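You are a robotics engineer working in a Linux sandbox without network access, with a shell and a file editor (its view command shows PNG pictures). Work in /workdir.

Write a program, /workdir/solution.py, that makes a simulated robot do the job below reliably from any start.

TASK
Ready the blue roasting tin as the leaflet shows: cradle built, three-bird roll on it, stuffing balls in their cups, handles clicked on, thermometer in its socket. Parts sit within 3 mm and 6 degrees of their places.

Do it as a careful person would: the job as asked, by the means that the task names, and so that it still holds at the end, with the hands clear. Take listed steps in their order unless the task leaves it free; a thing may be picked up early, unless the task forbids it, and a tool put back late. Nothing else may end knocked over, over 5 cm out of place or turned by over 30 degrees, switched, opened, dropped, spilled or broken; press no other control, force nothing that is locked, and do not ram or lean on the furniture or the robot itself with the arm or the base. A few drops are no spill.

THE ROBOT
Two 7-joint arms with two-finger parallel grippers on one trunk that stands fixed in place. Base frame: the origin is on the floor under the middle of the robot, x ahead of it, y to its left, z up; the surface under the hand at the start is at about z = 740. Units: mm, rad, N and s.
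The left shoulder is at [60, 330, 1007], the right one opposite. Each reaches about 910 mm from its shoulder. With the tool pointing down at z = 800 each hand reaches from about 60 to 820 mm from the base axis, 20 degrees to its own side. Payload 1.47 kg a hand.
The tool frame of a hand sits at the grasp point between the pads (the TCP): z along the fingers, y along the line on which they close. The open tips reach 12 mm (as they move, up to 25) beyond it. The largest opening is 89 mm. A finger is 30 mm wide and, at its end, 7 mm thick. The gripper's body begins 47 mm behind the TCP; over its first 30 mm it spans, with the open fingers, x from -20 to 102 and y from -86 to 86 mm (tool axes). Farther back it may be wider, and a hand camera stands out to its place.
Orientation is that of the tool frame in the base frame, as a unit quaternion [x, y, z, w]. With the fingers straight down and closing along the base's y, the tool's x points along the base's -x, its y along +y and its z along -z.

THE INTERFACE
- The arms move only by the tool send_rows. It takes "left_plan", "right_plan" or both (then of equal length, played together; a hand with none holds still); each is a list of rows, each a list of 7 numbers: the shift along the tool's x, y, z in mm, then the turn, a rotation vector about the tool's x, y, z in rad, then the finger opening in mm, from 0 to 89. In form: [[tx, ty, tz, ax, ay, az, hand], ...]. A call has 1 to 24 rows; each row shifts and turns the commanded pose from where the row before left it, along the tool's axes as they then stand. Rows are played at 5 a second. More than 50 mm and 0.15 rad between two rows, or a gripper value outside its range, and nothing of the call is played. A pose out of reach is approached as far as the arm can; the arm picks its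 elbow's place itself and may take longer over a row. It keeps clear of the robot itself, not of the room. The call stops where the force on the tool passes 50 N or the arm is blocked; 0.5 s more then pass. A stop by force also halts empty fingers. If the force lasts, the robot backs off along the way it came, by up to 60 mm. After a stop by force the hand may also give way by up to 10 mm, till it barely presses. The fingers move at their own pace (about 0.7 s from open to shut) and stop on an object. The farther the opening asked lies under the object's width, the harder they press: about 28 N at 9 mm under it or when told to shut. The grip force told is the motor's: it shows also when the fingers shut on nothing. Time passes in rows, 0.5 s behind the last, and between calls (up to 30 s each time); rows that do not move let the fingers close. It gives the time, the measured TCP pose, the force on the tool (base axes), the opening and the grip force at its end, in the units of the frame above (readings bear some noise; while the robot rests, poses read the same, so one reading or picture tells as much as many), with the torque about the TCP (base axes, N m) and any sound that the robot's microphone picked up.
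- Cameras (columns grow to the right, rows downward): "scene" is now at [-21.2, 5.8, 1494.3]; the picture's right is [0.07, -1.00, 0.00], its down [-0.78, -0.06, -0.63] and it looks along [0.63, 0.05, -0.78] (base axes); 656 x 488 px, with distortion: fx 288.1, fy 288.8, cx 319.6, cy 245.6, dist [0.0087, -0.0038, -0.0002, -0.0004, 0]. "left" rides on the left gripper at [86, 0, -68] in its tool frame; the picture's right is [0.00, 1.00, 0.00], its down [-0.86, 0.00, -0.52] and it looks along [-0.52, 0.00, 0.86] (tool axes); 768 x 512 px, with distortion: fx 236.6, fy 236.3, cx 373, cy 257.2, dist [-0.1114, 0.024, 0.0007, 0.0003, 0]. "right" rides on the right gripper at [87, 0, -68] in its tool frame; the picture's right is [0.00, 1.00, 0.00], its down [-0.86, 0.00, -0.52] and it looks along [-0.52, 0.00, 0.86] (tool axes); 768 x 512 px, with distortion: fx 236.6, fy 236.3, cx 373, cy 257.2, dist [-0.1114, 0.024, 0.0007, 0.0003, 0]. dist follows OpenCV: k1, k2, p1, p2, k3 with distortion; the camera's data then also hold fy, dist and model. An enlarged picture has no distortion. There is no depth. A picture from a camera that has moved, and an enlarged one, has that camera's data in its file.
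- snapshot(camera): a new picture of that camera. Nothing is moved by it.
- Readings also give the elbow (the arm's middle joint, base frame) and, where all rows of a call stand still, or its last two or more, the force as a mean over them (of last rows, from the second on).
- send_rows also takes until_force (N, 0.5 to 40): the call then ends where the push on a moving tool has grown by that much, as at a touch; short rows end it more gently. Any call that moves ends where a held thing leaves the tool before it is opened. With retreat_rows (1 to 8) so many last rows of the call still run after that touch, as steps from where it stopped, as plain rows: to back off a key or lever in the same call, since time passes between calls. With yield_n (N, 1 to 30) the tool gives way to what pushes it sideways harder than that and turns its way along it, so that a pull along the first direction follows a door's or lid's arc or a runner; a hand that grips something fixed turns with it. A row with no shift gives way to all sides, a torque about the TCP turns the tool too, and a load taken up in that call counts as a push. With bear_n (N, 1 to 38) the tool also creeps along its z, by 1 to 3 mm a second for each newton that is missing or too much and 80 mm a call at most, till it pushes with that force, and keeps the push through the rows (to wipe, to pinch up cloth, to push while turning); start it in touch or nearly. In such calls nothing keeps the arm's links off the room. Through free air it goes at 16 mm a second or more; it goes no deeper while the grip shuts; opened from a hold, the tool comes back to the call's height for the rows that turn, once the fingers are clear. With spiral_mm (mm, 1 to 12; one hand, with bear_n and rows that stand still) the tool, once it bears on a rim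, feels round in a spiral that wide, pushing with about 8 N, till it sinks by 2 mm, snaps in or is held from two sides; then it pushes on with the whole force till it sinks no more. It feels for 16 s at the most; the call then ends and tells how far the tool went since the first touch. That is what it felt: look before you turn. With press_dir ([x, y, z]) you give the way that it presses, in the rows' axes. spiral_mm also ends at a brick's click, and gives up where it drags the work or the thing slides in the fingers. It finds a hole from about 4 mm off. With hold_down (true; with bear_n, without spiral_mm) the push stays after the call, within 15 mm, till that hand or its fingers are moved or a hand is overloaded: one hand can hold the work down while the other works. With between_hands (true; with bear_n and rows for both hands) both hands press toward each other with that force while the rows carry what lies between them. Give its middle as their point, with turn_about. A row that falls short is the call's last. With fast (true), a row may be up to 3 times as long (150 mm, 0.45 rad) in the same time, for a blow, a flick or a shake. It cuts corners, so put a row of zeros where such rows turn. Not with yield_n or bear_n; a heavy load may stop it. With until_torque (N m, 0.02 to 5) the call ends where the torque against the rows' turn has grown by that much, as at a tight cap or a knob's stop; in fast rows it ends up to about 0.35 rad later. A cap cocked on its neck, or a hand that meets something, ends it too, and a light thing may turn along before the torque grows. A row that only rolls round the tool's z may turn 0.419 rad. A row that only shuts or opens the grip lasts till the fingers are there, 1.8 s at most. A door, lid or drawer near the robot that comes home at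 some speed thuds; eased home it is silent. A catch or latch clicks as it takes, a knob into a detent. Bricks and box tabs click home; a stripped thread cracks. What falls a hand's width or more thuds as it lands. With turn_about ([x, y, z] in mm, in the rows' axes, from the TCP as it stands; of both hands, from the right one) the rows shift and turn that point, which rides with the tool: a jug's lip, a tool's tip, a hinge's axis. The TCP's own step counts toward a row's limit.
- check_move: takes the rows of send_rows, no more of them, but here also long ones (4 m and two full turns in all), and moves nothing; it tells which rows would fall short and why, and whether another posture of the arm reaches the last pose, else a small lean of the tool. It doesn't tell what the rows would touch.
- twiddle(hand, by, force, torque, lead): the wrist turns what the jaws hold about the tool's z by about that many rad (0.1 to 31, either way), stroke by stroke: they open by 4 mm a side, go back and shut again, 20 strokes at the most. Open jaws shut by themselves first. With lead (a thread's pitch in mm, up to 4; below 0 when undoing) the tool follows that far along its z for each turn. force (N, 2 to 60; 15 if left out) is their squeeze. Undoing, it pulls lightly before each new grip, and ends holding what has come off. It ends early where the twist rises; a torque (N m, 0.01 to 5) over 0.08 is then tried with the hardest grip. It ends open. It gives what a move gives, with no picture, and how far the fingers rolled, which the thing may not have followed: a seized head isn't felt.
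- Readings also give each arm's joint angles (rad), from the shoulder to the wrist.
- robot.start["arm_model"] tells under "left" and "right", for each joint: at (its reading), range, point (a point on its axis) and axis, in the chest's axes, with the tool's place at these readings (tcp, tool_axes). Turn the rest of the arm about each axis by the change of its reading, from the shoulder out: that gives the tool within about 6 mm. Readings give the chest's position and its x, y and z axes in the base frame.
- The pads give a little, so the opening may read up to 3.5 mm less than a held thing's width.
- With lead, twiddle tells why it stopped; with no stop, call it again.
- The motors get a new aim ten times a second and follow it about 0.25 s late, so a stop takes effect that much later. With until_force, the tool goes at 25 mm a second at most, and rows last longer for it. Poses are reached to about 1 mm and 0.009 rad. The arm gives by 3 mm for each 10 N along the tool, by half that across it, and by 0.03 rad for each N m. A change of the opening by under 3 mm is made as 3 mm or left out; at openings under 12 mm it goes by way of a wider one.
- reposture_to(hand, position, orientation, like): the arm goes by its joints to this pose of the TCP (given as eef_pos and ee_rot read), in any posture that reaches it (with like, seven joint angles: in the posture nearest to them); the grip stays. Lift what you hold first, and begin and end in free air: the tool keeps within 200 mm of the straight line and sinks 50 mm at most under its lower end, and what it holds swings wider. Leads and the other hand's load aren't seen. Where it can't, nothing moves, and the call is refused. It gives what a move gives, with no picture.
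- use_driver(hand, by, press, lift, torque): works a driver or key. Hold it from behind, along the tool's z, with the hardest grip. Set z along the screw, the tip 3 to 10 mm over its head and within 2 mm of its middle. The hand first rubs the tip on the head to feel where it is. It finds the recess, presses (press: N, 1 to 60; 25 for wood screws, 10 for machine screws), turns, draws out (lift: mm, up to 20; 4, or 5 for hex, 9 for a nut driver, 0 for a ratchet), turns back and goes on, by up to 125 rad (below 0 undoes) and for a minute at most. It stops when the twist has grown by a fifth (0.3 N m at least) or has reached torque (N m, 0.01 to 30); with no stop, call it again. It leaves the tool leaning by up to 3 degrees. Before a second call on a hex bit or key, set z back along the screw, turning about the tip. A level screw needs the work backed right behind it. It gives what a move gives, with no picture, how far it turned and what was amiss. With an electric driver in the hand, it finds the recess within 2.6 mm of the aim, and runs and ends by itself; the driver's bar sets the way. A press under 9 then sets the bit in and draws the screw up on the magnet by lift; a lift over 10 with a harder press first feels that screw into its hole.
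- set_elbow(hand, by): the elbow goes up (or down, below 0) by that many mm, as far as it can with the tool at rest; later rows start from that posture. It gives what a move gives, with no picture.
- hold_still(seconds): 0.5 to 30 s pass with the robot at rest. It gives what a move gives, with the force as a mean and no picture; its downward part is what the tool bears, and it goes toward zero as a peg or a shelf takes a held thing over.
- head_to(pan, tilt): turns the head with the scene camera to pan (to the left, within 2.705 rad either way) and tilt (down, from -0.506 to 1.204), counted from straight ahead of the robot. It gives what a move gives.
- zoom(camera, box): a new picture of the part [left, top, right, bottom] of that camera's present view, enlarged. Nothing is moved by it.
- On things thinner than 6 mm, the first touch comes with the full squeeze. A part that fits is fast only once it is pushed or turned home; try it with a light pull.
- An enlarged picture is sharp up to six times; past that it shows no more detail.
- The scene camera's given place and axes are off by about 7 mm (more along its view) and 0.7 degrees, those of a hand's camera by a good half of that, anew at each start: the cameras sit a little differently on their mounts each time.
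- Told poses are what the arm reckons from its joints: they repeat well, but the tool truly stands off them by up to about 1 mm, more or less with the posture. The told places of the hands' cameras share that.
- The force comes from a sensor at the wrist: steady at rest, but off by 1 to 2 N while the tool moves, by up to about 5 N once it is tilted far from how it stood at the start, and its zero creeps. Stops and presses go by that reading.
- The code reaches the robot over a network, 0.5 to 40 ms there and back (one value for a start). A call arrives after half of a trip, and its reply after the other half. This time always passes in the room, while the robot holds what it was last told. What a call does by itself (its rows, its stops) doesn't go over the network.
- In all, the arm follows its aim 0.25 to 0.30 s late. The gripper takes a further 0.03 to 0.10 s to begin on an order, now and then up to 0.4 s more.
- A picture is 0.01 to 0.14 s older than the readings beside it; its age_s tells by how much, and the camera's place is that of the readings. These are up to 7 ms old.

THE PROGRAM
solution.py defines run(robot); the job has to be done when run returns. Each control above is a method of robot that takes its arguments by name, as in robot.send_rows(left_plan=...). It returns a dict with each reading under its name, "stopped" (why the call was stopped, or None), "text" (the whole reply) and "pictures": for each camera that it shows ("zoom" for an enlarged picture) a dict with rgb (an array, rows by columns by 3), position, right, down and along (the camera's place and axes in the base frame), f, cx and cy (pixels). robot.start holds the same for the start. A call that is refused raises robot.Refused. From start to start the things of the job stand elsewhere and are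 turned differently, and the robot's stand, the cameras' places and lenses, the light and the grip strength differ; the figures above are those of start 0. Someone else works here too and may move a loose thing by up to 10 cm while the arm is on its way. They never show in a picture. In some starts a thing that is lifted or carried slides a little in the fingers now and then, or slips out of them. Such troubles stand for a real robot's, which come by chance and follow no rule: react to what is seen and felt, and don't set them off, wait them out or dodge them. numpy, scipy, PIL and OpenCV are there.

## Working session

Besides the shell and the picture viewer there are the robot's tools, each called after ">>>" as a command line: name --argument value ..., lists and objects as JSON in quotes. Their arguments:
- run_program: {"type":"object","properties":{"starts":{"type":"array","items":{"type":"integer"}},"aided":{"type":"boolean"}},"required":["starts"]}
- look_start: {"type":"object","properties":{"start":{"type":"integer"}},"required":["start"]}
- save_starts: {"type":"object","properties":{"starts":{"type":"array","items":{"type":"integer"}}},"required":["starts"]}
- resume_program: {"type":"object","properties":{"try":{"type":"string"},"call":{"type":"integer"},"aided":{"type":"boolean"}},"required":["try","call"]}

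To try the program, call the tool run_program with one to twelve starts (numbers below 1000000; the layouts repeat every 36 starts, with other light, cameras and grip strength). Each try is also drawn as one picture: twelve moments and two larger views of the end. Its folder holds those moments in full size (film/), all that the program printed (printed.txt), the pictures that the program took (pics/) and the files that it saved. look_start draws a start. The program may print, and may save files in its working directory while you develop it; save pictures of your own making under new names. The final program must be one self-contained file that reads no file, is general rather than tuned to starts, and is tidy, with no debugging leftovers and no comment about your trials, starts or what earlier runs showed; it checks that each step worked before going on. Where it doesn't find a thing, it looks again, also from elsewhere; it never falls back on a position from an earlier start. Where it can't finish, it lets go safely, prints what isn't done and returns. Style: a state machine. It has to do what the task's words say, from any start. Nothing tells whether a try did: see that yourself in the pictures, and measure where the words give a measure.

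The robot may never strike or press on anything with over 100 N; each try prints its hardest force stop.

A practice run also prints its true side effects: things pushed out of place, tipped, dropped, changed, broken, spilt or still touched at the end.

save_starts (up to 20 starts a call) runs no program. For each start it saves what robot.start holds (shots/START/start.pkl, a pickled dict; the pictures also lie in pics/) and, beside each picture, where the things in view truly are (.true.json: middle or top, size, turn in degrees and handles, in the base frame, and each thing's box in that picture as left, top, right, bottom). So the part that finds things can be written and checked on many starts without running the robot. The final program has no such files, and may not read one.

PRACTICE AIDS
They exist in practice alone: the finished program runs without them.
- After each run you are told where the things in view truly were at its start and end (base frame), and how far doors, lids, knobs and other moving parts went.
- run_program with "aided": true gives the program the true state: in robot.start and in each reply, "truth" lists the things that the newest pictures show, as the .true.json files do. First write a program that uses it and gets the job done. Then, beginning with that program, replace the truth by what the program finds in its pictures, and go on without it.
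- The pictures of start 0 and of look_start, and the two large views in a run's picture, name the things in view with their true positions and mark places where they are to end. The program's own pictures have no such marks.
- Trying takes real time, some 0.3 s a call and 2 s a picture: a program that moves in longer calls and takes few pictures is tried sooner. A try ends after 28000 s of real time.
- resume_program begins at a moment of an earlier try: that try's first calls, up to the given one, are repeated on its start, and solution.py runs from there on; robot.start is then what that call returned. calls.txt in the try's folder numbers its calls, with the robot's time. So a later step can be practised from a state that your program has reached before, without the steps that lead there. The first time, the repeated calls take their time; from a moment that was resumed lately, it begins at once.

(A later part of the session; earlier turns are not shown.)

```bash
        for thing in (self.tin, *self.placed):
            thing.pose = change @ thing.pose

    def shade(self, pictures, thing, held=None):
        """Tells the pictures what may stand between them and the thing."""
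        near = [other for other in self.things(thing) if np.linalg.norm(other.pose[:3, 3] - thing.pose[:3, 3]) < 290]
        for picture in pictures:
            picture.screens = [*picture.fingers, *(solid for other in near for solid in other.solids)]
            if held:
                picture.screens += list(held.kind.shape.solids_at(picture.tool @ held.pose))

    def fit(self, pictures, thing, span, held=None):
        """The thing's pose by close pictures, or None if they don't bear it out."""
        span = np.array(span, float)
        self.shade(pictures, thing, held)
        if thing.kind.spin_axis is not None:
            span[3 + thing.kind.spin_axis] = 0
        if thing.kind is BALL:
            T, proof = locate_ball(pictures, thing.pose, span)
        else:
            T, proof = locate(pictures, thing.kind.shape, thing.pose, span)
        log("  fit", thing.kind.name, pv(T), "moved", untwist(inverse(thing.pose) @ T), "proof", proof)  #dev
        _FITS.append((thing.kind.name, [p.number for p in pictures], [p.pose for p in pictures], T, proof))  #dev
        return T if proof > thing.kind.proof else None

    def find_room(self, view):
        T, proof = locate([view.picture], ROOM.shape, flat(230, 570, TABLE, 0), [150, 170, 0, 0, 0, 0], 1.5)
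        board, board_proof = locate([view.picture], LEAFLET.shape, T @ shift(608, -430), [100, 100, 0, 0, 0, 3], 1.5)
        log("room", pv(T), proof, "leaflet", pv(board), board_proof)  #dev
        if proof < 0.2 or board_proof < 0.4:
            raise Setback("the table's edges or the leaflet are not in sight")
        self.room, self.leaflet = Thing(ROOM, T), Thing(LEAFLET, board)

    def find_tin(self, view):
        found = view.hunt(TIN, *self.bounds(), wipe=False)
        if not found:
            raise Setback("the tin is not in sight")
        ends = [found[0].pose @ flip for flip in HALF_TURNS]
        if self.placed:
            self.move_tin(min(ends, key=lambda T: apart(T, self.tin.pose)[1]))
        else:
            self.tin = Thing(TIN, max(ends, key=lambda T: support([view.picture], TIN.shape, T)))
        log("tin", pv(self.tin.pose))  #dev

    def find_parts(self, view):
        """Adds the loose parts that the view shows to those that are known."""
        def hunt(kind, count=1):
            things = view.hunt(kind, *self.bounds(), count, self.loose + self.mistakes) if count > 0 else []
            for thing in things:
                drop = self.floor(thing.pose[:3, 3]) - TABLE if kind is not TRAY else 0
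                thing.pose[:3, 3] = view.picture.at_height(view.picture.project(thing.pose[:3, 3]),
                                                           thing.pose[2, 3] + drop)
                log("  found", kind.name, pv(thing.pose))  #dev
            return things

        for thing in (self.leaflet, self.tin, *self.placed, *self.loose):
            view.cover(thing)
        self.tray = next(iter(view.hunt(TRAY, *self.bounds(), wipe=False)), self.tray)
        self.stand = next(iter(hunt(STAND)), self.stand)
        for kind in (ROLL, BALL, HANDLE):
            self.loose += hunt(kind, self.missing(kind))
        for pair in hunt(FRAME_PAIR, self.missing(FRAME) // 2):
            self.loose += [Thing(FRAME, pair.pose @ shift(x)) for x in (24, -24)]
        for kind in (FRAME, ROD):
            self.loose += hunt(kind, self.missing(kind))
        if self.tray:
            view.cover(self.tray)
        lumps = view.lumps()
        view.wipe(morph(view.masks["tinted"] | view.masks["brown"], cv2.MORPH_DILATE, 9))
        self.loose += hunt(THERMOMETER, self.missing(THERMOMETER))
        return lumps


E
python3 - <<'E'
p='/workdir/src/35_find.py'; s=open(p).read()
s=s.replace("def hunt(self, kind, low, high, count=1, others=()):","def hunt(self, kind, low, high, count=1, others=(), wipe=True):")
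s=s.replace("            for thing in things:\n                self.cover(thing)","            for thing in things if wipe else ():\n                self.cover(thing)")
s=s.replace('''        racks = morph(self.masks["brown"], cv2.MORPH_CLOSE, 35) & self.free
''','''        racks = morph(self.masks["brown"] & self.free, cv2.MORPH_CLOSE, 35)
''')
open(p,'w').write(s)
p='/workdir/src/50_hand.py'; s=open(p).read()
s=s.replace('''    def picture(self, pose, points, screens=()):''','''    def picture(self, pose, points):''')
s=s.replace('''        return Picture(self.robot.zoom(camera=self.name, box=box)["pictures"]["zoom"], self.mount, screens)
''','''        picture = Picture(self.robot.zoom(camera=self.name, box=box)["pictures"]["zoom"], self.mount)
        _CALLS[1] += 1; picture.number = _CALLS[1] - 1; _CALLS[0] += 1; log("    zoom", picture.number, box)  #dev
        return picture
''')
i=s.index('    def solids(self):')
s=s[:i]+'''    def picture(self, points):
        """A picture of the points. It also tells where the tool stood, and the fingers as solids."""
        picture = self.camera.picture(self.pose @ self.camera_on_tool, points)
        picture.tool = picture.told @ inverse(self.camera_on_tool)
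        fingers = Shape(mesh=100.0)
        for (low, high), k in itertools.product(finger_boxes(self.gap), (1, -1)):
            fingers.box(low * [1, k, 1], high * [1, k, 1])
        picture.screens = picture.fingers = list(fingers.solids_at(picture.tool))
        return picture


'''
open(p,'w').write(s)
p='/workdir/src/30_picture.py'; s=open(p).read()
s=s.replace("def __init__(self, data, mount=np.eye(4), screens=()):","def __init__(self, data, mount=np.eye(4)):").replace("self.screens = list(screens)","self.screens = []")
open(p,'w').write(s)
p='/workdir/src/15_dev.py'; s=open(p).read()
s=s.replace("_LOG = []  #dev","_LOG = []; _FITS = []; _CALLS = [0, 0]  #dev")
s=s.replace("def log_reply(h, r):  #dev\n","def log_reply(h, r):  #dev\n    _CALLS[0] += hasattr(h, 'aim')  #dev\n")
open(p,'w').write(s)
E
cat > src/70_plan.py <<'E'
# ---------------------------------------------------------------- choosing grips and paths

HOVER = 70.0


@dataclass(eq=False)
class Move:
    """One hand takes a thing with the tool at pick, and lets go of it with the tool at put."""

    hand: Hand
    thing: Thing
    pick: np.ndarray
    goal: object
    put: np.ndarray


def backed(T, by=HOVER):
    return T @ shift(0, 0, -by)


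class Options:
    """Tool poses for one end of a move, by grip; the room round each is checked only once it is a favourite."""

    def __init__(self, hand, poses, clutters, gaps, costs=0.0):
        self.side, self.poses, self.clutters, self.gaps = hand.side, poses, clutters, gaps
        lean = np.degrees(np.arccos(np.clip(-poses[..., 2, 2], -1, 1)))
        self.costs = costs + 0.03 * lean + np.max([strain(hand.side, T) for T in (poses, backed(poses), raised(poses, 50))], 0)
        self.checked = np.zeros(self.costs.shape, bool)

    def best(self):
        return self.costs.reshape(len(self.costs), -1).min(1)

    def favourite(self, grip):
        return (grip, *np.unravel_index(self.costs[grip].argmin(), self.costs.shape[1:]))

    def settled(self, grip):
        """Whether the favourite with this grip has been checked before; checks it otherwise."""
        index = self.favourite(grip)
        if self.checked[index]:
            return True
        T, clutter, room = self.poses[index], self.clutters[index[1]], Clutter.FAR
        for pose, gap in [(T, self.gaps[1]), (T, self.gaps[0]), (backed(T, 20), self.gaps[1]),
                          (backed(T), self.gaps[1]), (raised(T, 20), self.gaps[0]), (raised(T, 50), self.gaps[0])]:
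            if room > 1:
                room = min(room, clutter.round(self.side, pose, gap))
        self.costs[index] += 4 / room if room > 1 else np.inf
        self.checked[index] = True
        return False


def plan_move(world, hands, things, goals, rough=False):
    """The easiest way to take one of the things to one of the goals (name: poses), or None. The first hand is preferred."""
    kind = things[0].kind
    holds = np.array([*kind.grips, *(kind.rough_grips if rough else ())])
    hold_costs = 0.03 * np.abs(dot(holds[:, :3, 3], holds[:, :3, 0]))[:, None, None]
    starts = np.array([thing.pose for thing in things])[:, None] @ np.array(kind.twins)
    ends = np.array(list(goals.values()))
    clutters = [world.clutter(thing) for thing in things] if things[0] in world.loose else [world.clutter()] * len(things)
    at_goal = [clutters[0] if len(things) == 1 else world.clutter()] * len(ends)
    choices = [(hand, Options(hand, starts @ holds[:, None, None], clutters, (kind.width, kind.opening),
                              hold_costs + 0.7 * rank),
                Options(hand, ends @ holds[:, None, None], at_goal, (kind.width, release_opening(kind))))
               for rank, hand in enumerate(hands)]
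    while True:
        totals = np.array([picks.best() + puts.best() for _, picks, puts in choices])
        choice, grip = np.unravel_index(totals.argmin(), totals.shape)
        if np.isinf(totals[choice, grip]):
            return None
        hand, picks, puts = choices[choice]
        if puts.settled(grip) and picks.settled(grip):
            pick, put = picks.favourite(grip), puts.favourite(grip)
            return Move(hand, things[pick[1]], picks.poses[pick], list(goals)[put[1]], puts.poses[put])


def release_opening(kind):
    return {HANDLE: 19.5, ROLL: 65.0, BALL: 38.0, THERMOMETER: 44.0}.get(kind, kind.opening)


def seats(world, places):
    """For each place, all the poses in which a part would sit there."""
    twins = places[0].kind.twins
    if places[0].kind is BALL:
        twins = spins(Z, (90, 82, 98), HALF_TURNS)
    if places[0].kind is THERMOMETER:
        twins = [shift(0, 0, 18) @ T for T in twins]
    return {place: world.tin.pose @ place.pose @ np.array(twins) for place in places}


def rest_spots(world, thing, count=14):
    """Poses in which the thing could be laid down on the free table in front of the robot, the handiest first."""
    kind, (low, high) = thing.kind, world.bounds()
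    taken = cKDTree(world.clutter(thing).points[:, :2])
    spots = np.stack(np.meshgrid(np.arange(max(low[0] + 60, 300), 640, 20), np.arange(-300, 400, 20)), -1).reshape(-1, 2)
    spots = spots[(taken.query(spots)[0] > 45) & [world.floor((x, y, 0)) == TABLE for x, y in spots]]
    spots = spots[np.argsort(np.linalg.norm((spots - [400, 0]) * [1, 1.3], axis=1))]
    rest, chosen, poses = list(kind.rests.values())[-1][-1], [], []
    for spot in spots:
        if len(chosen) < count and all(np.linalg.norm(spot - other) > 50 for other in chosen):
            turned = [flat(*spot, TABLE, yaw) @ rest for yaw in np.arange(0, kind.period or 1, 30)]
            turned = [T for T in turned if taken.query(carry(T, kind.shape.skin[::5])[:, :2])[0].min() > 25
                      and carry(T, kind.shape.skin)[:, 0].min() > low[0] + 25]
            chosen, poses = chosen + [spot] * bool(turned), poses + turned
    return poses


def plan_step(world, hands, things, places):
    """A move straight to one of the places, or else to a spot from which a second move gets there."""
    goals = seats(world, places)
    move = plan_move(world, hands, things, goals)
    stops = [] if move else [Thing(things[0].kind, T) for T in rest_spots(world, things[0])]
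    for _ in range(12):
        onward = plan_move(world, hands, stops, goals) if stops and not move else None
        if onward:
            stops.remove(onward.thing)
            move = plan_move(world, hands, things, {None: onward.thing.pose @ np.array(things[0].kind.twins)}, True)
    return move


def within_reach(side, T):
    """T, drawn in toward the shoulder as far as the arm needs."""
    inward = unit((shoulder(side) - T[:3, 3]) * [1, 1, 0])
    poses = np.array([shift(*(inward * by)) @ T for by in range(0, 200, 10)])
    return poses[(posture(side, poses)[0][:, 3] > 0.66).argmax()]


def plan_path(hand, goal, clutter, load=None):
    """Straight legs from the hand's pose to goal, as low as is safe, or None. load: points on what the hand holds."""
    def room(T):
        space = clutter.round(hand.side, T, max(hand.opening, hand.gap))
        if load is not None:
            points = carry(T, load)
            space = min(space, clutter.gap_to(points), points[:, 2].min() - TABLE)
        return space

    def passable(path):
        joints = posture(hand.side, path)[0]
        if np.isinf(strain(hand.side, path[2:], 0.15)).any() or np.abs(np.diff(joints, axis=0)).max() > 0.6:
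            return False
        needs = np.min([space - 2 + 0.15 * np.linalg.norm(path[:, :3, 3] - T[:3, 3], axis=1) for T, space in ends], 0)
        return all(room(path[k]) >= min(needs[k], 14) for k in np.random.default_rng(0).permutation(len(path)))

    ends = [(T, room(T)) for T in (hand.aim, goal)]
    for detour, height in itertools.product((False, True), (0, 850, 875, 900, 930, 970, 1020, 1100)):
        stops = [hand.aim] + [within_reach(hand.side, raised(T, height - T[2, 3])) if height > T[2, 3] else T
                              for T, _ in ends] + [goal]
        if detour:
            stops.insert(2, tool_pose((380, 230 * hand.side, max(height, 950)), 0))
        for extra_turn in (0, 360, -360):
            legs = [sweep(hand.side, A, B, extra_turn * (B is stops[-2])) for A, B in zip(stops, stops[1:]) if A is not B]
            if passable(np.concatenate(legs)):
                return legs
    return None


def viewpoint(hand, clutter, point, distance, twist_by=0.0, lean=0.0):
    """A pose from which the hand's camera sees the point, the camera's side turned by twist_by from outward."""
    outward = unit((point - shoulder(hand.side))[:2])
    yaw = np.degrees(np.arctan2(outward[1], outward[0])) + twist_by
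    for farther, more_lean, slant in itertools.product((0, 40, 90), (0, 15, 30), (31, 15, 0)):
        T = tool_pose((0, 0, 0), yaw, outward * min(lean + more_lean, 40))
        ray = carry(T @ turn(Y, -slant), Z)
        T = shift(*(point - (distance + farther) * ray - carry(T, hand.camera_on_tool[:3, 3]))) @ T
        if strain(hand.side, T) < 3 and clutter.round(hand.side, T, hand.opening) > 18:
            return T
    return None


E
cat > /tmp/t.py <<'E'
import sys; sys.path.insert(0,'/workdir/dev')
from v import *
import u
_log=log
def log(*a): pass
ims=[]
for k in map(int,sys.argv[1:]):
    t0=time.time(); p=overhead(k); o=Overview(p); w=World(); w.find_room(o); w.find_tin(o); w.lumps=w.find_parts(o)
    t=u.truth(k); off=np.array([*t[0]['centre'][:2],740])-w.tin.pose[:3,3]
    print(k,'%.1fs'%(time.time()-t0),'tin yaw err %.1f'%wrap(yaw_of(w.tin.pose)-t[0]['yaw']),[w.missing(x) for x in (FRAME,ROD,ROLL,BALL,HANDLE,THERMOMETER)],len(w.lumps),untwist(inverse(w.room.pose)@w.leaflet.pose)[:2])
    im=draw(p,[(t.kind.shape,t.pose) for t in w.things()])
    for (a,b),z in zip(p.project(w.lumps*[1,1,0]+[0,0,740]),w.lumps[:,2]): cv2.circle(im,(int(a),int(b)),1,(0,0,255) if z>750 else (255,255,255),-1)
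    ims.append(im[100:1000,:1350])
    for th in w.things(): th.pose=shift(*off)@th.pose
    w.lumps=w.lumps+off
    pickle.dump(dict(lumps=w.lumps,things=[(th.kind.name,th.pose) for th in w.things()]),open(f'/workdir/dev/world{k}.pkl','wb'))
sheet(ims[:6],3,w=600)
E
rm -f m1.png; python3 /tmp/t.py 4 9 7 1 6 8 0 3 5 10
```

```text
room (183.4 528.8 740.0 yaw 0.0 z 0.000 0.000 1.000) 0.57 leaflet (799.7 89.3 740.0 yaw -0.7 z 0.000 0.000 1.000) 0.88
tin blue [0.68]
tin (576.6 64.8 740.0 yaw -90.8 z 0.000 0.000 1.000)
tray white [0.74]
stand brown [0.8, 0.39, 0.25]
  found stand (748.2 -38.9 740.0 yaw 0.0 z 0.000 0.000 1.000)
roll meat [0.58]
  found roll (638.3 -240.6 772.3 yaw 89.7 z 0.000 0.000 1.000)
ball crust [0.64, 0.68, 0.7, 0.7, 0.72, 0.66, 0.63, 0.56, 0.35, 0.32, 0.31, 0.25]
  found ball (564.1 -269.1 759.3 yaw 0.0 z 0.000 0.000 1.000)
  found ball (473.9 -338.3 759.3 yaw 0.0 z 0.000 0.000 1.000)
  found ball (332.6 -277.8 755.3 yaw 0.0 z 0.000 0.000 1.000)
  found ball (305.9 -175.6 755.3 yaw 0.0 z 0.000 0.000 1.000)
  found ball (826.9 -203.9 755.3 yaw 0.0 z 0.000 0.000 1.000)
  found ball (509.3 -139.0 759.3 yaw 0.0 z 0.000 0.000 1.000)
  found ball (368.2 -30.3 755.3 yaw 0.0 z 0.000 0.000 1.000)
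  found ball (767.0 -227.9 755.3 yaw 0.0 z 0.000 0.000 1.000)
handle red [0.73, 0.79]
  found handle (457.8 428.6 747.5 yaw 171.6 z 0.000 0.000 1.000)
  found handle (515.5 382.3 747.5 yaw -0.1 z 0.000 0.000 1.000)
two frames rack [0.58, 0.26, 0.09, 0.19, 0.1]
  found two frames (470.1 300.8 748.0 yaw 98.6 z 0.000 0.000 1.000)
rod rack [0.57, 0.53, 0.56, 0.38, 0.38, 0.41, 0.29, 0.26, 0.3, 0.27, 0.27, 0.21, 0.13]
rod lines []
  found rod (628.2 346.7 759.5 yaw 87.8 z 0.000 0.000 1.000)
  found rod (661.5 346.2 759.5 yaw 87.6 z 0.000 0.000 1.000)
  found rod (694.5 346.3 759.5 yaw 87.5 z 0.000 0.000 1.000)
  found rod (597.3 -227.5 763.5 yaw 91.0 z 0.000 0.000 1.000)
  found rod (725.2 360.7 759.5 yaw 83.7 z 0.000 0.000 1.000)
thermometer corners [0.52, 0.37, 0.35, 0.31, 0.28]
  found thermometer (734.7 171.4 759.4 yaw 95.5 z -0.184 0.983 0.000)
4 17.1s tin yaw err -0.8 [0, 0, 0, 0, 0, 0] 11646 [ 616.27 -439.52]
room (224.6 522.9 740.0 yaw 0.0 z 0.000 0.000 1.000) 0.79 leaflet (829.8 76.1 740.0 yaw 1.7 z 0.000 0.000 1.000) 0.82
tin blue [0.73]
tin (481.5 67.4 740.0 yaw 99.3 z 0.000 0.000 1.000)
tray white [0.74, 0.25, 0.2]
stand brown [0.79, 0.4]
  found stand (777.5 -30.3 740.0 yaw 0.0 z 0.000 0.000 1.000)
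roll meat [0.64]
  found roll (674.2 -231.0 772.3 yaw 90.0 z 0.000 0.000 1.000)
ball crust [0.7, 0.68, 0.65, 0.66, 0.62, 0.63, 0.58, 0.64, 0.33, 0.31, 0.33, 0.27, 0.2]
  found ball (554.3 -266.2 759.3 yaw 0.0 z 0.000 0.000 1.000)
  found ball (762.9 -114.0 755.3 yaw 0.0 z 0.000 0.000 1.000)
  found ball (376.1 -199.9 755.3 yaw 0.0 z 0.000 0.000 1.000)
  found ball (658.5 119.0 755.3 yaw 0.0 z 0.000 0.000 1.000)
  found ball (717.4 39.1 755.3 yaw 0.0 z 0.000 0.000 1.000)
  found ball (766.3 -279.6 755.3 yaw 0.0 z 0.000 0.000 1.000)
  found ball (654.6 41.3 755.3 yaw 0.0 z 0.000 0.000 1.000)
  found ball (712.5 -76.6 755.3 yaw 0.0 z 0.000 0.000 1.000)
handle red [0.83, 0.74]
  found handle (540.8 396.2 747.5 yaw 171.8 z 0.000 0.000 1.000)
  found handle (544.6 474.8 747.5 yaw -0.2 z 0.000 0.000 1.000)
two frames rack [0.6, 0.24, 0.13, 0.12, 0.13]
  found two frames (537.4 292.4 748.0 yaw 90.3 z 0.000 0.000 1.000)
rod rack [0.51, 0.49, 0.5, 0.4, 0.32, 0.23, 0.26, 0.3, 0.24, 0.22, 0.19, 0.12, 0.13]
rod lines []
  found rod (713.0 342.7 759.5 yaw 86.4 z 0.000 0.000 1.000)
  found rod (681.4 344.9 759.5 yaw 86.5 z 0.000 0.000 1.000)
  found rod (744.5 340.7 759.5 yaw 86.3 z 0.000 0.000 1.000)
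  found rod (776.8 338.9 759.5 yaw 87.2 z 0.000 0.000 1.000)
  found rod (640.1 -111.7 759.5 yaw 176.4 z 0.000 0.000 1.000)
thermometer corners [0.5, 0.27, 0.21, 0.37, 0.22]
  found thermometer (826.6 -175.1 759.4 yaw 110.2 z -0.341 0.940 0.000)
9 17.8s tin yaw err 0.3 [0, 0, 0, 0, 0, 0] 13216 [ 605.25 -446.79]
room (230.4 655.5 740.0 yaw 0.0 z 0.000 0.000 1.000) 0.67 leaflet (825.8 236.8 740.0 yaw -0.5 z 0.000 0.000 1.000) 0.82
tin blue [0.69]
tin (540.6 171.3 740.0 yaw -1.9 z 0.000 0.000 1.000)
tray white [0.76, 0.26, 0.22, 0.14]
stand brown [0.76, 0.27, 0.22]
  found stand (777.7 106.4 740.0 yaw 0.0 z 0.000 0.000 1.000)
roll meat [0.77]
  found roll (671.3 -91.1 772.3 yaw 89.2 z 0.000 0.000 1.000)
ball crust [0.8, 0.79, 0.78, 0.77, 0.72, 0.75, 0.66, 0.72, 0.44, 0.3, 0.31, 0.28, 0.24]
  found ball (565.1 -148.8 759.3 yaw 0.0 z 0.000 0.000 1.000)
  found ball (586.9 -65.9 759.3 yaw 0.0 z 0.000 0.000 1.000)
  found ball (342.2 -154.5 755.3 yaw 0.0 z 0.000 0.000 1.000)
  found ball (380.9 -94.6 755.3 yaw 0.0 z 0.000 0.000 1.000)
  found ball (815.8 -149.1 755.3 yaw 0.0 z 0.000 0.000 1.000)
  found ball (434.7 -34.9 755.3 yaw 0.0 z 0.000 0.000 1.000)
  found ball (766.6 32.4 755.3 yaw 0.0 z 0.000 0.000 1.000)
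  found ball (780.1 -65.4 755.3 yaw 0.0 z 0.000 0.000 1.000)
handle red [0.87, 0.82]
  found handle (426.8 352.4 747.5 yaw -1.7 z 0.000 0.000 1.000)
  found handle (521.1 554.4 747.5 yaw 13.6 z 0.000 0.000 1.000)
two frames rack [0.56, 0.2, 0.25, 0.24, 0.13]
  found two frames (545.1 441.4 748.0 yaw 88.4 z 0.000 0.000 1.000)
rod rack [0.56, 0.53, 0.5, 0.41, 0.23, 0.22, 0.27, 0.2, 0.15, 0.16, 0.24, 0.18, 0.17]
rod lines [0.4, 0.35, 0.34, 0.35, 0.56]
  found rod (715.1 502.8 759.5 yaw 89.3 z 0.000 0.000 1.000)
  found rod (746.6 502.1 759.5 yaw 89.3 z 0.000 0.000 1.000)
  found rod (684.1 504.2 759.5 yaw 88.6 z 0.000 0.000 1.000)
  found rod (777.2 502.2 759.5 yaw 89.5 z 0.000 0.000 1.000)
  found rod (930.8 -312.2 746.0 yaw 167.4 z 0.000 0.000 1.000)
thermometer corners [0.45, 0.48, 0.3, 0.3, 0.16]
  found thermometer (784.2 221.6 759.4 yaw 7.3 z 0.987 0.159 0.000)
7 22.3s tin yaw err 0.1 [0, 0, 0, 0, 0, 0] 15169 [ 595.4  -418.77]
room (168.8 609.0 740.0 yaw 0.0 z 0.000 0.000 1.000) 0.44 leaflet (776.5 164.7 740.0 yaw -1.4 z 0.000 0.000 1.000) 0.81
tin blue [0.71]
tin (424.5 181.2 740.0 yaw -12.0 z 0.000 0.000 1.000)
tray white [0.81, 0.25, 0.12]
stand brown [0.74, 0.24]
  found stand (723.8 49.2 740.0 yaw 0.0 z 0.000 0.000 1.000)
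roll meat [0.57]
  found roll (616.7 -151.4 772.3 yaw 88.7 z 0.000 0.000 1.000)
ball crust [0.71, 0.74, 0.66, 0.67, 0.66, 0.67, 0.59, 0.57, 0.26, 0.26, 0.23]
  found ball (478.1 -185.7 759.3 yaw 0.0 z 0.000 0.000 1.000)
  found ball (530.5 -137.2 759.3 yaw 0.0 z 0.000 0.000 1.000)
  found ball (333.5 -147.8 755.3 yaw 0.0 z 0.000 0.000 1.000)
  found ball (363.6 -56.0 755.3 yaw 0.0 z 0.000 0.000 1.000)
  found ball (361.7 -226.5 755.3 yaw 0.0 z 0.000 0.000 1.000)
  found ball (463.3 -245.0 759.3 yaw 0.0 z 0.000 0.000 1.000)
  found ball (646.1 28.9 755.3 yaw 0.0 z 0.000 0.000 1.000)
  found ball (774.0 -194.8 755.3 yaw 0.0 z 0.000 0.000 1.000)
handle red [0.84, 0.82]
  found handle (495.1 520.0 747.5 yaw 10.5 z 0.000 0.000 1.000)
  found handle (498.5 465.6 747.5 yaw -0.8 z 0.000 0.000 1.000)
two frames rack [0.57, 0.19, 0.14, 0.09, 0.12]
  found two frames (493.7 386.9 748.0 yaw 97.0 z 0.000 0.000 1.000)
rod rack [0.52, 0.51, 0.53, 0.35, 0.3, 0.24, 0.25, 0.2, 0.2, 0.17, 0.19, 0.19, 0.13]
rod lines []
  found rod (634.8 460.3 759.5 yaw 83.9 z 0.000 0.000 1.000)
  found rod (666.6 457.0 759.5 yaw 83.7 z 0.000 0.000 1.000)
  found rod (698.0 453.2 759.5 yaw 84.0 z 0.000 0.000 1.000)
  found rod (731.4 450.1 759.5 yaw 83.5 z 0.000 0.000 1.000)
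  found rod (577.3 -139.6 763.5 yaw 89.5 z 0.000 0.000 1.000)
thermometer corners [0.34, 0.31, 0.25, 0.27, 0.25]
  found thermometer (737.3 1.7 759.4 yaw 58.8 z 0.529 0.849 0.000)
1 16.9s tin yaw err -0.0 [0, 0, 0, 0, 0, 0] 10905 [ 607.72 -444.34]
room (219.0 579.7 740.0 yaw 0.0 z 0.000 0.000 1.000) 0.63 leaflet (830.2 146.0 740.0 yaw -0.0 z 0.000 0.000 1.000) 0.83
tin blue [0.68]
tin (605.3 124.3 740.0 yaw -89.6 z 0.000 0.000 1.000)
tray white [0.63, 0.24, 0.23, 0.16]
stand brown [0.72, 0.28]
  found stand (776.2 25.7 740.0 yaw 0.0 z 0.000 0.000 1.000)
roll meat [0.65]
  found roll (692.6 -171.6 772.3 yaw 89.1 z 0.000 0.000 1.000)
ball crust [0.75, 0.72, 0.66, 0.63, 0.66, 0.63, 0.54, 0.47, 0.42, 0.31, 0.28, 0.23, 0.21]
  found ball (575.8 -162.1 759.3 yaw 0.0 z 0.000 0.000 1.000)
  found ball (534.0 -77.9 759.3 yaw 0.0 z 0.000 0.000 1.000)
  found ball (416.1 -174.8 755.3 yaw 0.0 z 0.000 0.000 1.000)
  found ball (449.4 -89.6 755.3 yaw 0.0 z 0.000 0.000 1.000)
  found ball (364.4 -96.5 755.3 yaw 0.0 z 0.000 0.000 1.000)
  found ball (788.9 -140.5 755.3 yaw 0.0 z 0.000 0.000 1.000)
  found ball (786.4 -62.6 755.3 yaw 0.0 z 0.000 0.000 1.000)
  found ball (763.1 -227.9 755.3 yaw 0.0 z 0.000 0.000 1.000)
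handle red [0.77, 0.7]
  found handle (490.7 527.5 747.5 yaw 165.6 z 0.000 0.000 1.000)
  found handle (537.1 473.9 747.5 yaw -0.4 z 0.000 0.000 1.000)
two frames rack [0.59, 0.12, 0.11, 0.23, 0.12]
  found two frames (488.8 347.6 748.0 yaw 98.8 z 0.000 0.000 1.000)
rod rack [0.49, 0.46, 0.46, 0.48, 0.31, 0.19, 0.2, 0.26, 0.17, 0.19, 0.16, 0.13, 0.11]
rod lines []
  found rod (652.4 401.0 759.5 yaw 92.6 z 0.000 0.000 1.000)
  found rod (684.4 402.5 759.5 yaw 92.6 z 0.000 0.000 1.000)
  found rod (749.4 406.8 759.5 yaw 93.3 z 0.000 0.000 1.000)
  found rod (717.3 404.8 759.5 yaw 93.3 z 0.000 0.000 1.000)
  found rod (782.1 408.6 759.5 yaw 93.8 z 0.000 0.000 1.000)
thermometer corners [0.36, 0.23, 0.23, 0.27, 0.21]
  found thermometer (781.8 220.2 759.4 yaw 36.7 z 0.821 0.570 0.000)
6 17.6s tin yaw err 0.4 [0, 0, 0, 0, 0, 0] 12185 [ 611.2  -433.72]
room (239.0 515.3 740.0 yaw 0.0 z 0.000 0.000 1.000) 0.83 leaflet (849.7 87.6 740.0 yaw 0.4 z 0.000 0.000 1.000) 0.8
tin blue [0.68, 0.08]
tin (628.1 59.2 740.0 yaw -90.1 z 0.000 0.000 1.000)
tray white [0.73]
stand brown [0.77, 0.4]
  found stand (800.9 -41.8 740.0 yaw 0.0 z 0.000 0.000 1.000)
roll meat [0.57]
  found roll (694.5 -242.5 772.3 yaw 89.9 z 0.000 0.000 1.000)
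ball crust [0.73, 0.69, 0.73, 0.69, 0.65, 0.65, 0.62, 0.63, 0.24, 0.25, 0.24, 0.17, 0.17]
  found ball (619.2 -321.6 759.3 yaw 0.0 z 0.000 0.000 1.000)
  found ball (623.3 -187.6 759.3 yaw 0.0 z 0.000 0.000 1.000)
  found ball (368.4 -145.4 755.3 yaw 0.0 z 0.000 0.000 1.000)
  found ball (839.5 -180.1 755.3 yaw 0.0 z 0.000 0.000 1.000)
  found ball (393.8 -302.7 755.3 yaw 0.0 z 0.000 0.000 1.000)
  found ball (481.7 -142.9 755.3 yaw 0.0 z 0.000 0.000 1.000)
  found ball (482.5 -205.1 755.3 yaw 0.0 z 0.000 0.000 1.000)
  found ball (802.9 -130.5 755.3 yaw 0.0 z 0.000 0.000 1.000)
handle red [0.83, 0.83]
  found handle (537.7 409.7 747.5 yaw 173.1 z 0.000 0.000 1.000)
  found handle (382.5 376.6 747.5 yaw 156.6 z 0.000 0.000 1.000)
two frames rack [0.62, 0.21, 0.27, 0.14, 0.1]
  found two frames (541.9 276.8 748.0 yaw 94.4 z 0.000 0.000 1.000)
rod rack [0.5, 0.49, 0.53, 0.39, 0.5, 0.25, 0.32, 0.21, 0.18, 0.15, 0.16, 0.14, 0.12]
rod lines []
  found rod (753.4 404.7 759.5 yaw 101.5 z 0.000 0.000 1.000)
  found rod (721.5 398.9 759.5 yaw 101.4 z 0.000 0.000 1.000)
  found rod (657.8 386.0 759.5 yaw 101.2 z 0.000 0.000 1.000)
  found rod (689.7 392.2 759.5 yaw 101.4 z 0.000 0.000 1.000)
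  found rod (786.3 412.9 759.5 yaw 102.5 z 0.000 0.000 1.000)
thermometer corners [0.3, 0.26, 0.19, 0.16, 0.21]
  found thermometer (849.6 -445.3 759.4 yaw 161.6 z -0.960 0.281 0.000)
8 16.4s tin yaw err -0.1 [0, 0, 0, 0, 0, 0] 9096 [ 610.65 -427.72]
room (274.1 529.9 740.0 yaw 0.0 z 0.000 0.000 1.000) 0.92 leaflet (870.0 107.9 740.0 yaw -0.4 z 0.000 0.000 1.000) 0.86
tin blue [0.59]
tin (653.6 73.9 740.0 yaw -89.9 z 0.000 0.000 1.000)
tray white [0.67, 0.26, 0.22, 0.26]
stand brown [0.69, 0.33]
  found stand (822.0 -23.4 740.0 yaw 0.0 z 0.000 0.000 1.000)
roll meat [0.71]
  found roll (721.8 -236.0 772.3 yaw 89.9 z 0.000 0.000 1.000)
ball crust [0.78, 0.8, 0.74, 0.72, 0.73, 0.74, 0.7, 0.68, 0.45, 0.32, 0.36, 0.28, 0.2]
  found ball (609.5 -153.9 759.3 yaw 0.0 z 0.000 0.000 1.000)
  found ball (592.5 -268.4 759.3 yaw 0.0 z 0.000 0.000 1.000)
  found ball (499.1 -299.8 755.3 yaw 0.0 z 0.000 0.000 1.000)
  found ball (446.9 -175.3 755.3 yaw 0.0 z 0.000 0.000 1.000)
  found ball (834.1 -206.7 755.3 yaw 0.0 z 0.000 0.000 1.000)
  found ball (575.1 -324.7 759.3 yaw 0.0 z 0.000 0.000 1.000)
  found ball (427.4 -260.0 755.3 yaw 0.0 z 0.000 0.000 1.000)
  found ball (464.4 -55.7 755.3 yaw 0.0 z 0.000 0.000 1.000)
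handle red [0.86, 0.79]
  found handle (494.2 438.6 747.5 yaw 15.9 z 0.000 0.000 1.000)
  found handle (580.6 384.0 747.5 yaw 2.3 z 0.000 0.000 1.000)
two frames rack [0.58, 0.17, 0.23, 0.09, 0.06]
  found two frames (564.0 306.3 748.0 yaw 85.0 z 0.000 0.000 1.000)
rod rack [0.52, 0.52, 0.51, 0.46, 0.36, 0.24, 0.22, 0.33, 0.2, 0.21, 0.15, 0.15, 0.14]
rod lines []
  found rod (732.1 385.9 759.5 yaw 85.2 z 0.000 0.000 1.000)
  found rod (763.4 383.2 759.5 yaw 84.9 z 0.000 0.000 1.000)
  found rod (795.1 380.9 759.5 yaw 85.1 z 0.000 0.000 1.000)
  found rod (700.7 388.3 759.5 yaw 85.2 z 0.000 0.000 1.000)
  found rod (827.5 378.8 759.5 yaw 84.8 z 0.000 0.000 1.000)
thermometer corners [0.5, 0.32, 0.26, 0.26, 0.24]
  found thermometer (817.6 113.1 759.4 yaw 88.2 z 0.017 1.000 0.000)
0 16.1s tin yaw err 0.1 [0, 0, 0, 0, 0, 0] 9001 [ 595.83 -421.99]
room (184.0 604.6 740.0 yaw 0.0 z 0.000 0.000 1.000) 0.63 leaflet (792.8 177.6 740.0 yaw 0.1 z 0.000 0.000 1.000) 0.83
tin blue [0.78]
tin (525.7 149.9 740.0 yaw 0.6 z 0.000 0.000 1.000)
tray white [0.73, 0.24]
stand brown [0.8, 0.33, 0.2, 0.12]
  found stand (744.5 48.3 740.0 yaw 0.0 z 0.000 0.000 1.000)
roll meat [0.57]
  found roll (639.0 -152.4 772.3 yaw 90.0 z 0.000 0.000 1.000)
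ball crust [0.78, 0.69, 0.67, 0.72, 0.69, 0.68, 0.67, 0.65, 0.33, 0.25, 0.22, 0.42, 0.16]
  found ball (512.5 -211.6 759.3 yaw 0.0 z 0.000 0.000 1.000)
  found ball (379.5 -19.1 755.3 yaw 0.0 z 0.000 0.000 1.000)
  found ball (371.8 -94.1 755.3 yaw 0.0 z 0.000 0.000 1.000)
  found ball (803.1 -126.1 755.3 yaw 0.0 z 0.000 0.000 1.000)
  found ball (742.7 -126.4 755.3 yaw 0.0 z 0.000 0.000 1.000)
  found ball (724.4 -51.0 755.3 yaw 0.0 z 0.000 0.000 1.000)
  found ball (625.8 -0.1 755.3 yaw 0.0 z 0.000 0.000 1.000)
  found ball (434.2 -122.8 755.3 yaw 0.0 z 0.000 0.000 1.000)
handle red [0.87, 0.84]
  found handle (463.7 494.0 747.5 yaw 174.6 z 0.000 0.000 1.000)
  found handle (400.1 553.4 747.5 yaw 12.8 z 0.000 0.000 1.000)
two frames rack [0.64, 0.21, 0.19, 0.25, 0.11]
  found two frames (436.4 372.9 748.0 yaw 109.2 z 0.000 0.000 1.000)
rod rack [0.4, 0.41, 0.41, 0.38, 0.41, 0.38, 0.28, 0.25, 0.26, 0.13, 0.27, 0.1, 0.09]
rod lines []
  found rod (635.2 488.2 759.5 yaw 84.9 z 0.000 0.000 1.000)
  found rod (603.2 490.9 759.5 yaw 84.4 z 0.000 0.000 1.000)
  found rod (732.4 480.0 759.5 yaw 85.0 z 0.000 0.000 1.000)
  found rod (667.6 476.6 759.5 yaw 83.5 z 0.000 0.000 1.000)
  found rod (699.7 473.9 759.5 yaw 83.3 z 0.000 0.000 1.000)
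thermometer corners [0.38, 0.31, 0.25, 0.22, 0.24]
  found thermometer (760.5 116.0 759.4 yaw -36.7 z 0.813 -0.582 0.000)
3 18.6s tin yaw err -0.4 [0, 0, 0, 0, 0, 0] 13706 [ 608.86 -427.01]
room (170.9 517.4 740.0 yaw 0.0 z 0.000 0.000 1.000) 0.59 leaflet (766.9 99.6 740.0 yaw 0.2 z 0.000 0.000 1.000) 0.8
tin blue [0.72]
tin (529.5 69.2 740.0 yaw 89.9 z 0.000 0.000 1.000)
tray white [0.68]
stand brown [0.8, 0.28, 0.21]
  found stand (721.0 -32.4 740.0 yaw 0.0 z 0.000 0.000 1.000)
roll meat [0.7]
  found roll (621.1 -237.2 772.3 yaw 89.8 z 0.000 0.000 1.000)
ball crust [0.79, 0.8, 0.72, 0.72, 0.7, 0.72, 0.71, 0.7, 0.47, 0.36, 0.29, 0.25]
  found ball (506.2 -210.6 759.3 yaw 0.0 z 0.000 0.000 1.000)
  found ball (546.9 -317.9 759.3 yaw 0.0 z 0.000 0.000 1.000)
  found ball (328.0 -94.6 755.3 yaw 0.0 z 0.000 0.000 1.000)
  found ball (301.7 -192.0 755.3 yaw 0.0 z 0.000 0.000 1.000)
  found ball (465.6 -330.8 759.3 yaw 0.0 z 0.000 0.000 1.000)
  found ball (334.4 -346.1 755.3 yaw 0.0 z 0.000 0.000 1.000)
  found ball (758.3 -180.9 755.3 yaw 0.0 z 0.000 0.000 1.000)
  found ball (373.1 -150.9 755.3 yaw 0.0 z 0.000 0.000 1.000)
handle red [0.87, 0.87]
  found handle (471.2 408.1 747.5 yaw -1.4 z 0.000 0.000 1.000)
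  found handle (434.9 453.0 747.5 yaw 0.0 z 0.000 0.000 1.000)
two frames rack [0.6, 0.15, 0.18, 0.15, 0.09]
  found two frames (486.3 297.2 748.0 yaw 78.4 z 0.000 0.000 1.000)
rod rack [0.57, 0.55, 0.52, 0.45, 0.36, 0.25, 0.24, 0.18, 0.18, 0.17, 0.14, 0.18, 0.14]
rod lines []
  found rod (624.4 361.7 759.5 yaw 88.0 z 0.000 0.000 1.000)
  found rod (656.0 361.0 759.5 yaw 88.1 z 0.000 0.000 1.000)
  found rod (687.5 359.9 759.5 yaw 88.1 z 0.000 0.000 1.000)
  found rod (719.8 359.0 759.5 yaw 87.8 z 0.000 0.000 1.000)
  found rod (743.5 -446.8 759.5 yaw 90.2 z 0.000 0.000 1.000)
thermometer corners [0.5, 0.4, 0.31, 0.31, 0.23]
  found thermometer (728.3 135.6 759.4 yaw -7.3 z 0.997 -0.073 0.000)
5 15.5s tin yaw err -0.1 [0, 0, 0, 0, 0, 0] 8384 [ 596.04 -417.85]
room (181.3 552.1 740.0 yaw 0.0 z 0.000 0.000 1.000) 0.54 leaflet (779.4 134.3 740.0 yaw -1.0 z 0.000 0.000 1.000) 0.81
tin blue [0.62]
tin (520.3 81.1 740.0 yaw -170.2 z 0.000 0.000 1.000)
tray white [0.57, 0.18]
stand brown [0.59, 0.33, 0.23]
  found stand (730.3 3.3 740.0 yaw 0.0 z 0.000 0.000 1.000)
roll meat [0.73]
  found roll (622.8 -192.4 772.3 yaw 89.0 z 0.000 0.000 1.000)
ball crust [0.78, 0.74, 0.68, 0.71, 0.68, 0.72, 0.7, 0.74, 0.37, 0.22, 0.22, 0.21, 0.22]
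  found ball (545.0 -144.8 759.3 yaw 0.0 z 0.000 0.000 1.000)
  found ball (711.7 -190.1 755.3 yaw 0.0 z 0.000 0.000 1.000)
  found ball (559.9 -208.9 759.3 yaw 0.0 z 0.000 0.000 1.000)
  found ball (363.3 -271.7 755.3 yaw 0.0 z 0.000 0.000 1.000)
  found ball (711.9 -103.9 755.3 yaw 0.0 z 0.000 0.000 1.000)
  found ball (410.0 -96.4 755.3 yaw 0.0 z 0.000 0.000 1.000)
  found ball (358.5 -184.6 755.3 yaw 0.0 z 0.000 0.000 1.000)
  found ball (806.6 -118.3 755.3 yaw 0.0 z 0.000 0.000 1.000)
handle red [0.77, 0.72]
  found handle (461.8 426.7 747.5 yaw 172.9 z 0.000 0.000 1.000)
  found handle (353.2 488.0 747.5 yaw 10.6 z 0.000 0.000 1.000)
two frames rack [0.61, 0.05, 0.02, 0.3, -0.01]
  found two frames (443.9 303.0 748.0 yaw 105.5 z 0.000 0.000 1.000)
rod rack [0.48, 0.51, 0.45, 0.4, 0.37, 0.29, 0.26, 0.25, 0.38, 0.21, 0.17, 0.14, 0.08]
rod lines []
  found rod (675.7 392.5 759.5 yaw 83.3 z 0.000 0.000 1.000)
  found rod (613.5 399.0 759.5 yaw 83.4 z 0.000 0.000 1.000)
  found rod (644.5 395.6 759.5 yaw 83.3 z 0.000 0.000 1.000)
  found rod (706.3 382.7 759.5 yaw 83.2 z 0.000 0.000 1.000)
  found rod (909.4 -427.1 759.5 yaw 165.0 z 0.000 0.000 1.000)
thermometer corners [0.49, 0.28, 0.18, 0.22, 0.22]
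  found thermometer (695.8 245.5 759.6 yaw 169.0 z -0.936 0.234 0.264)
10 16.4s tin yaw err -1.2 [0, 0, 0, 0, 0, 0] 16241 [ 598.13 -417.73]
```

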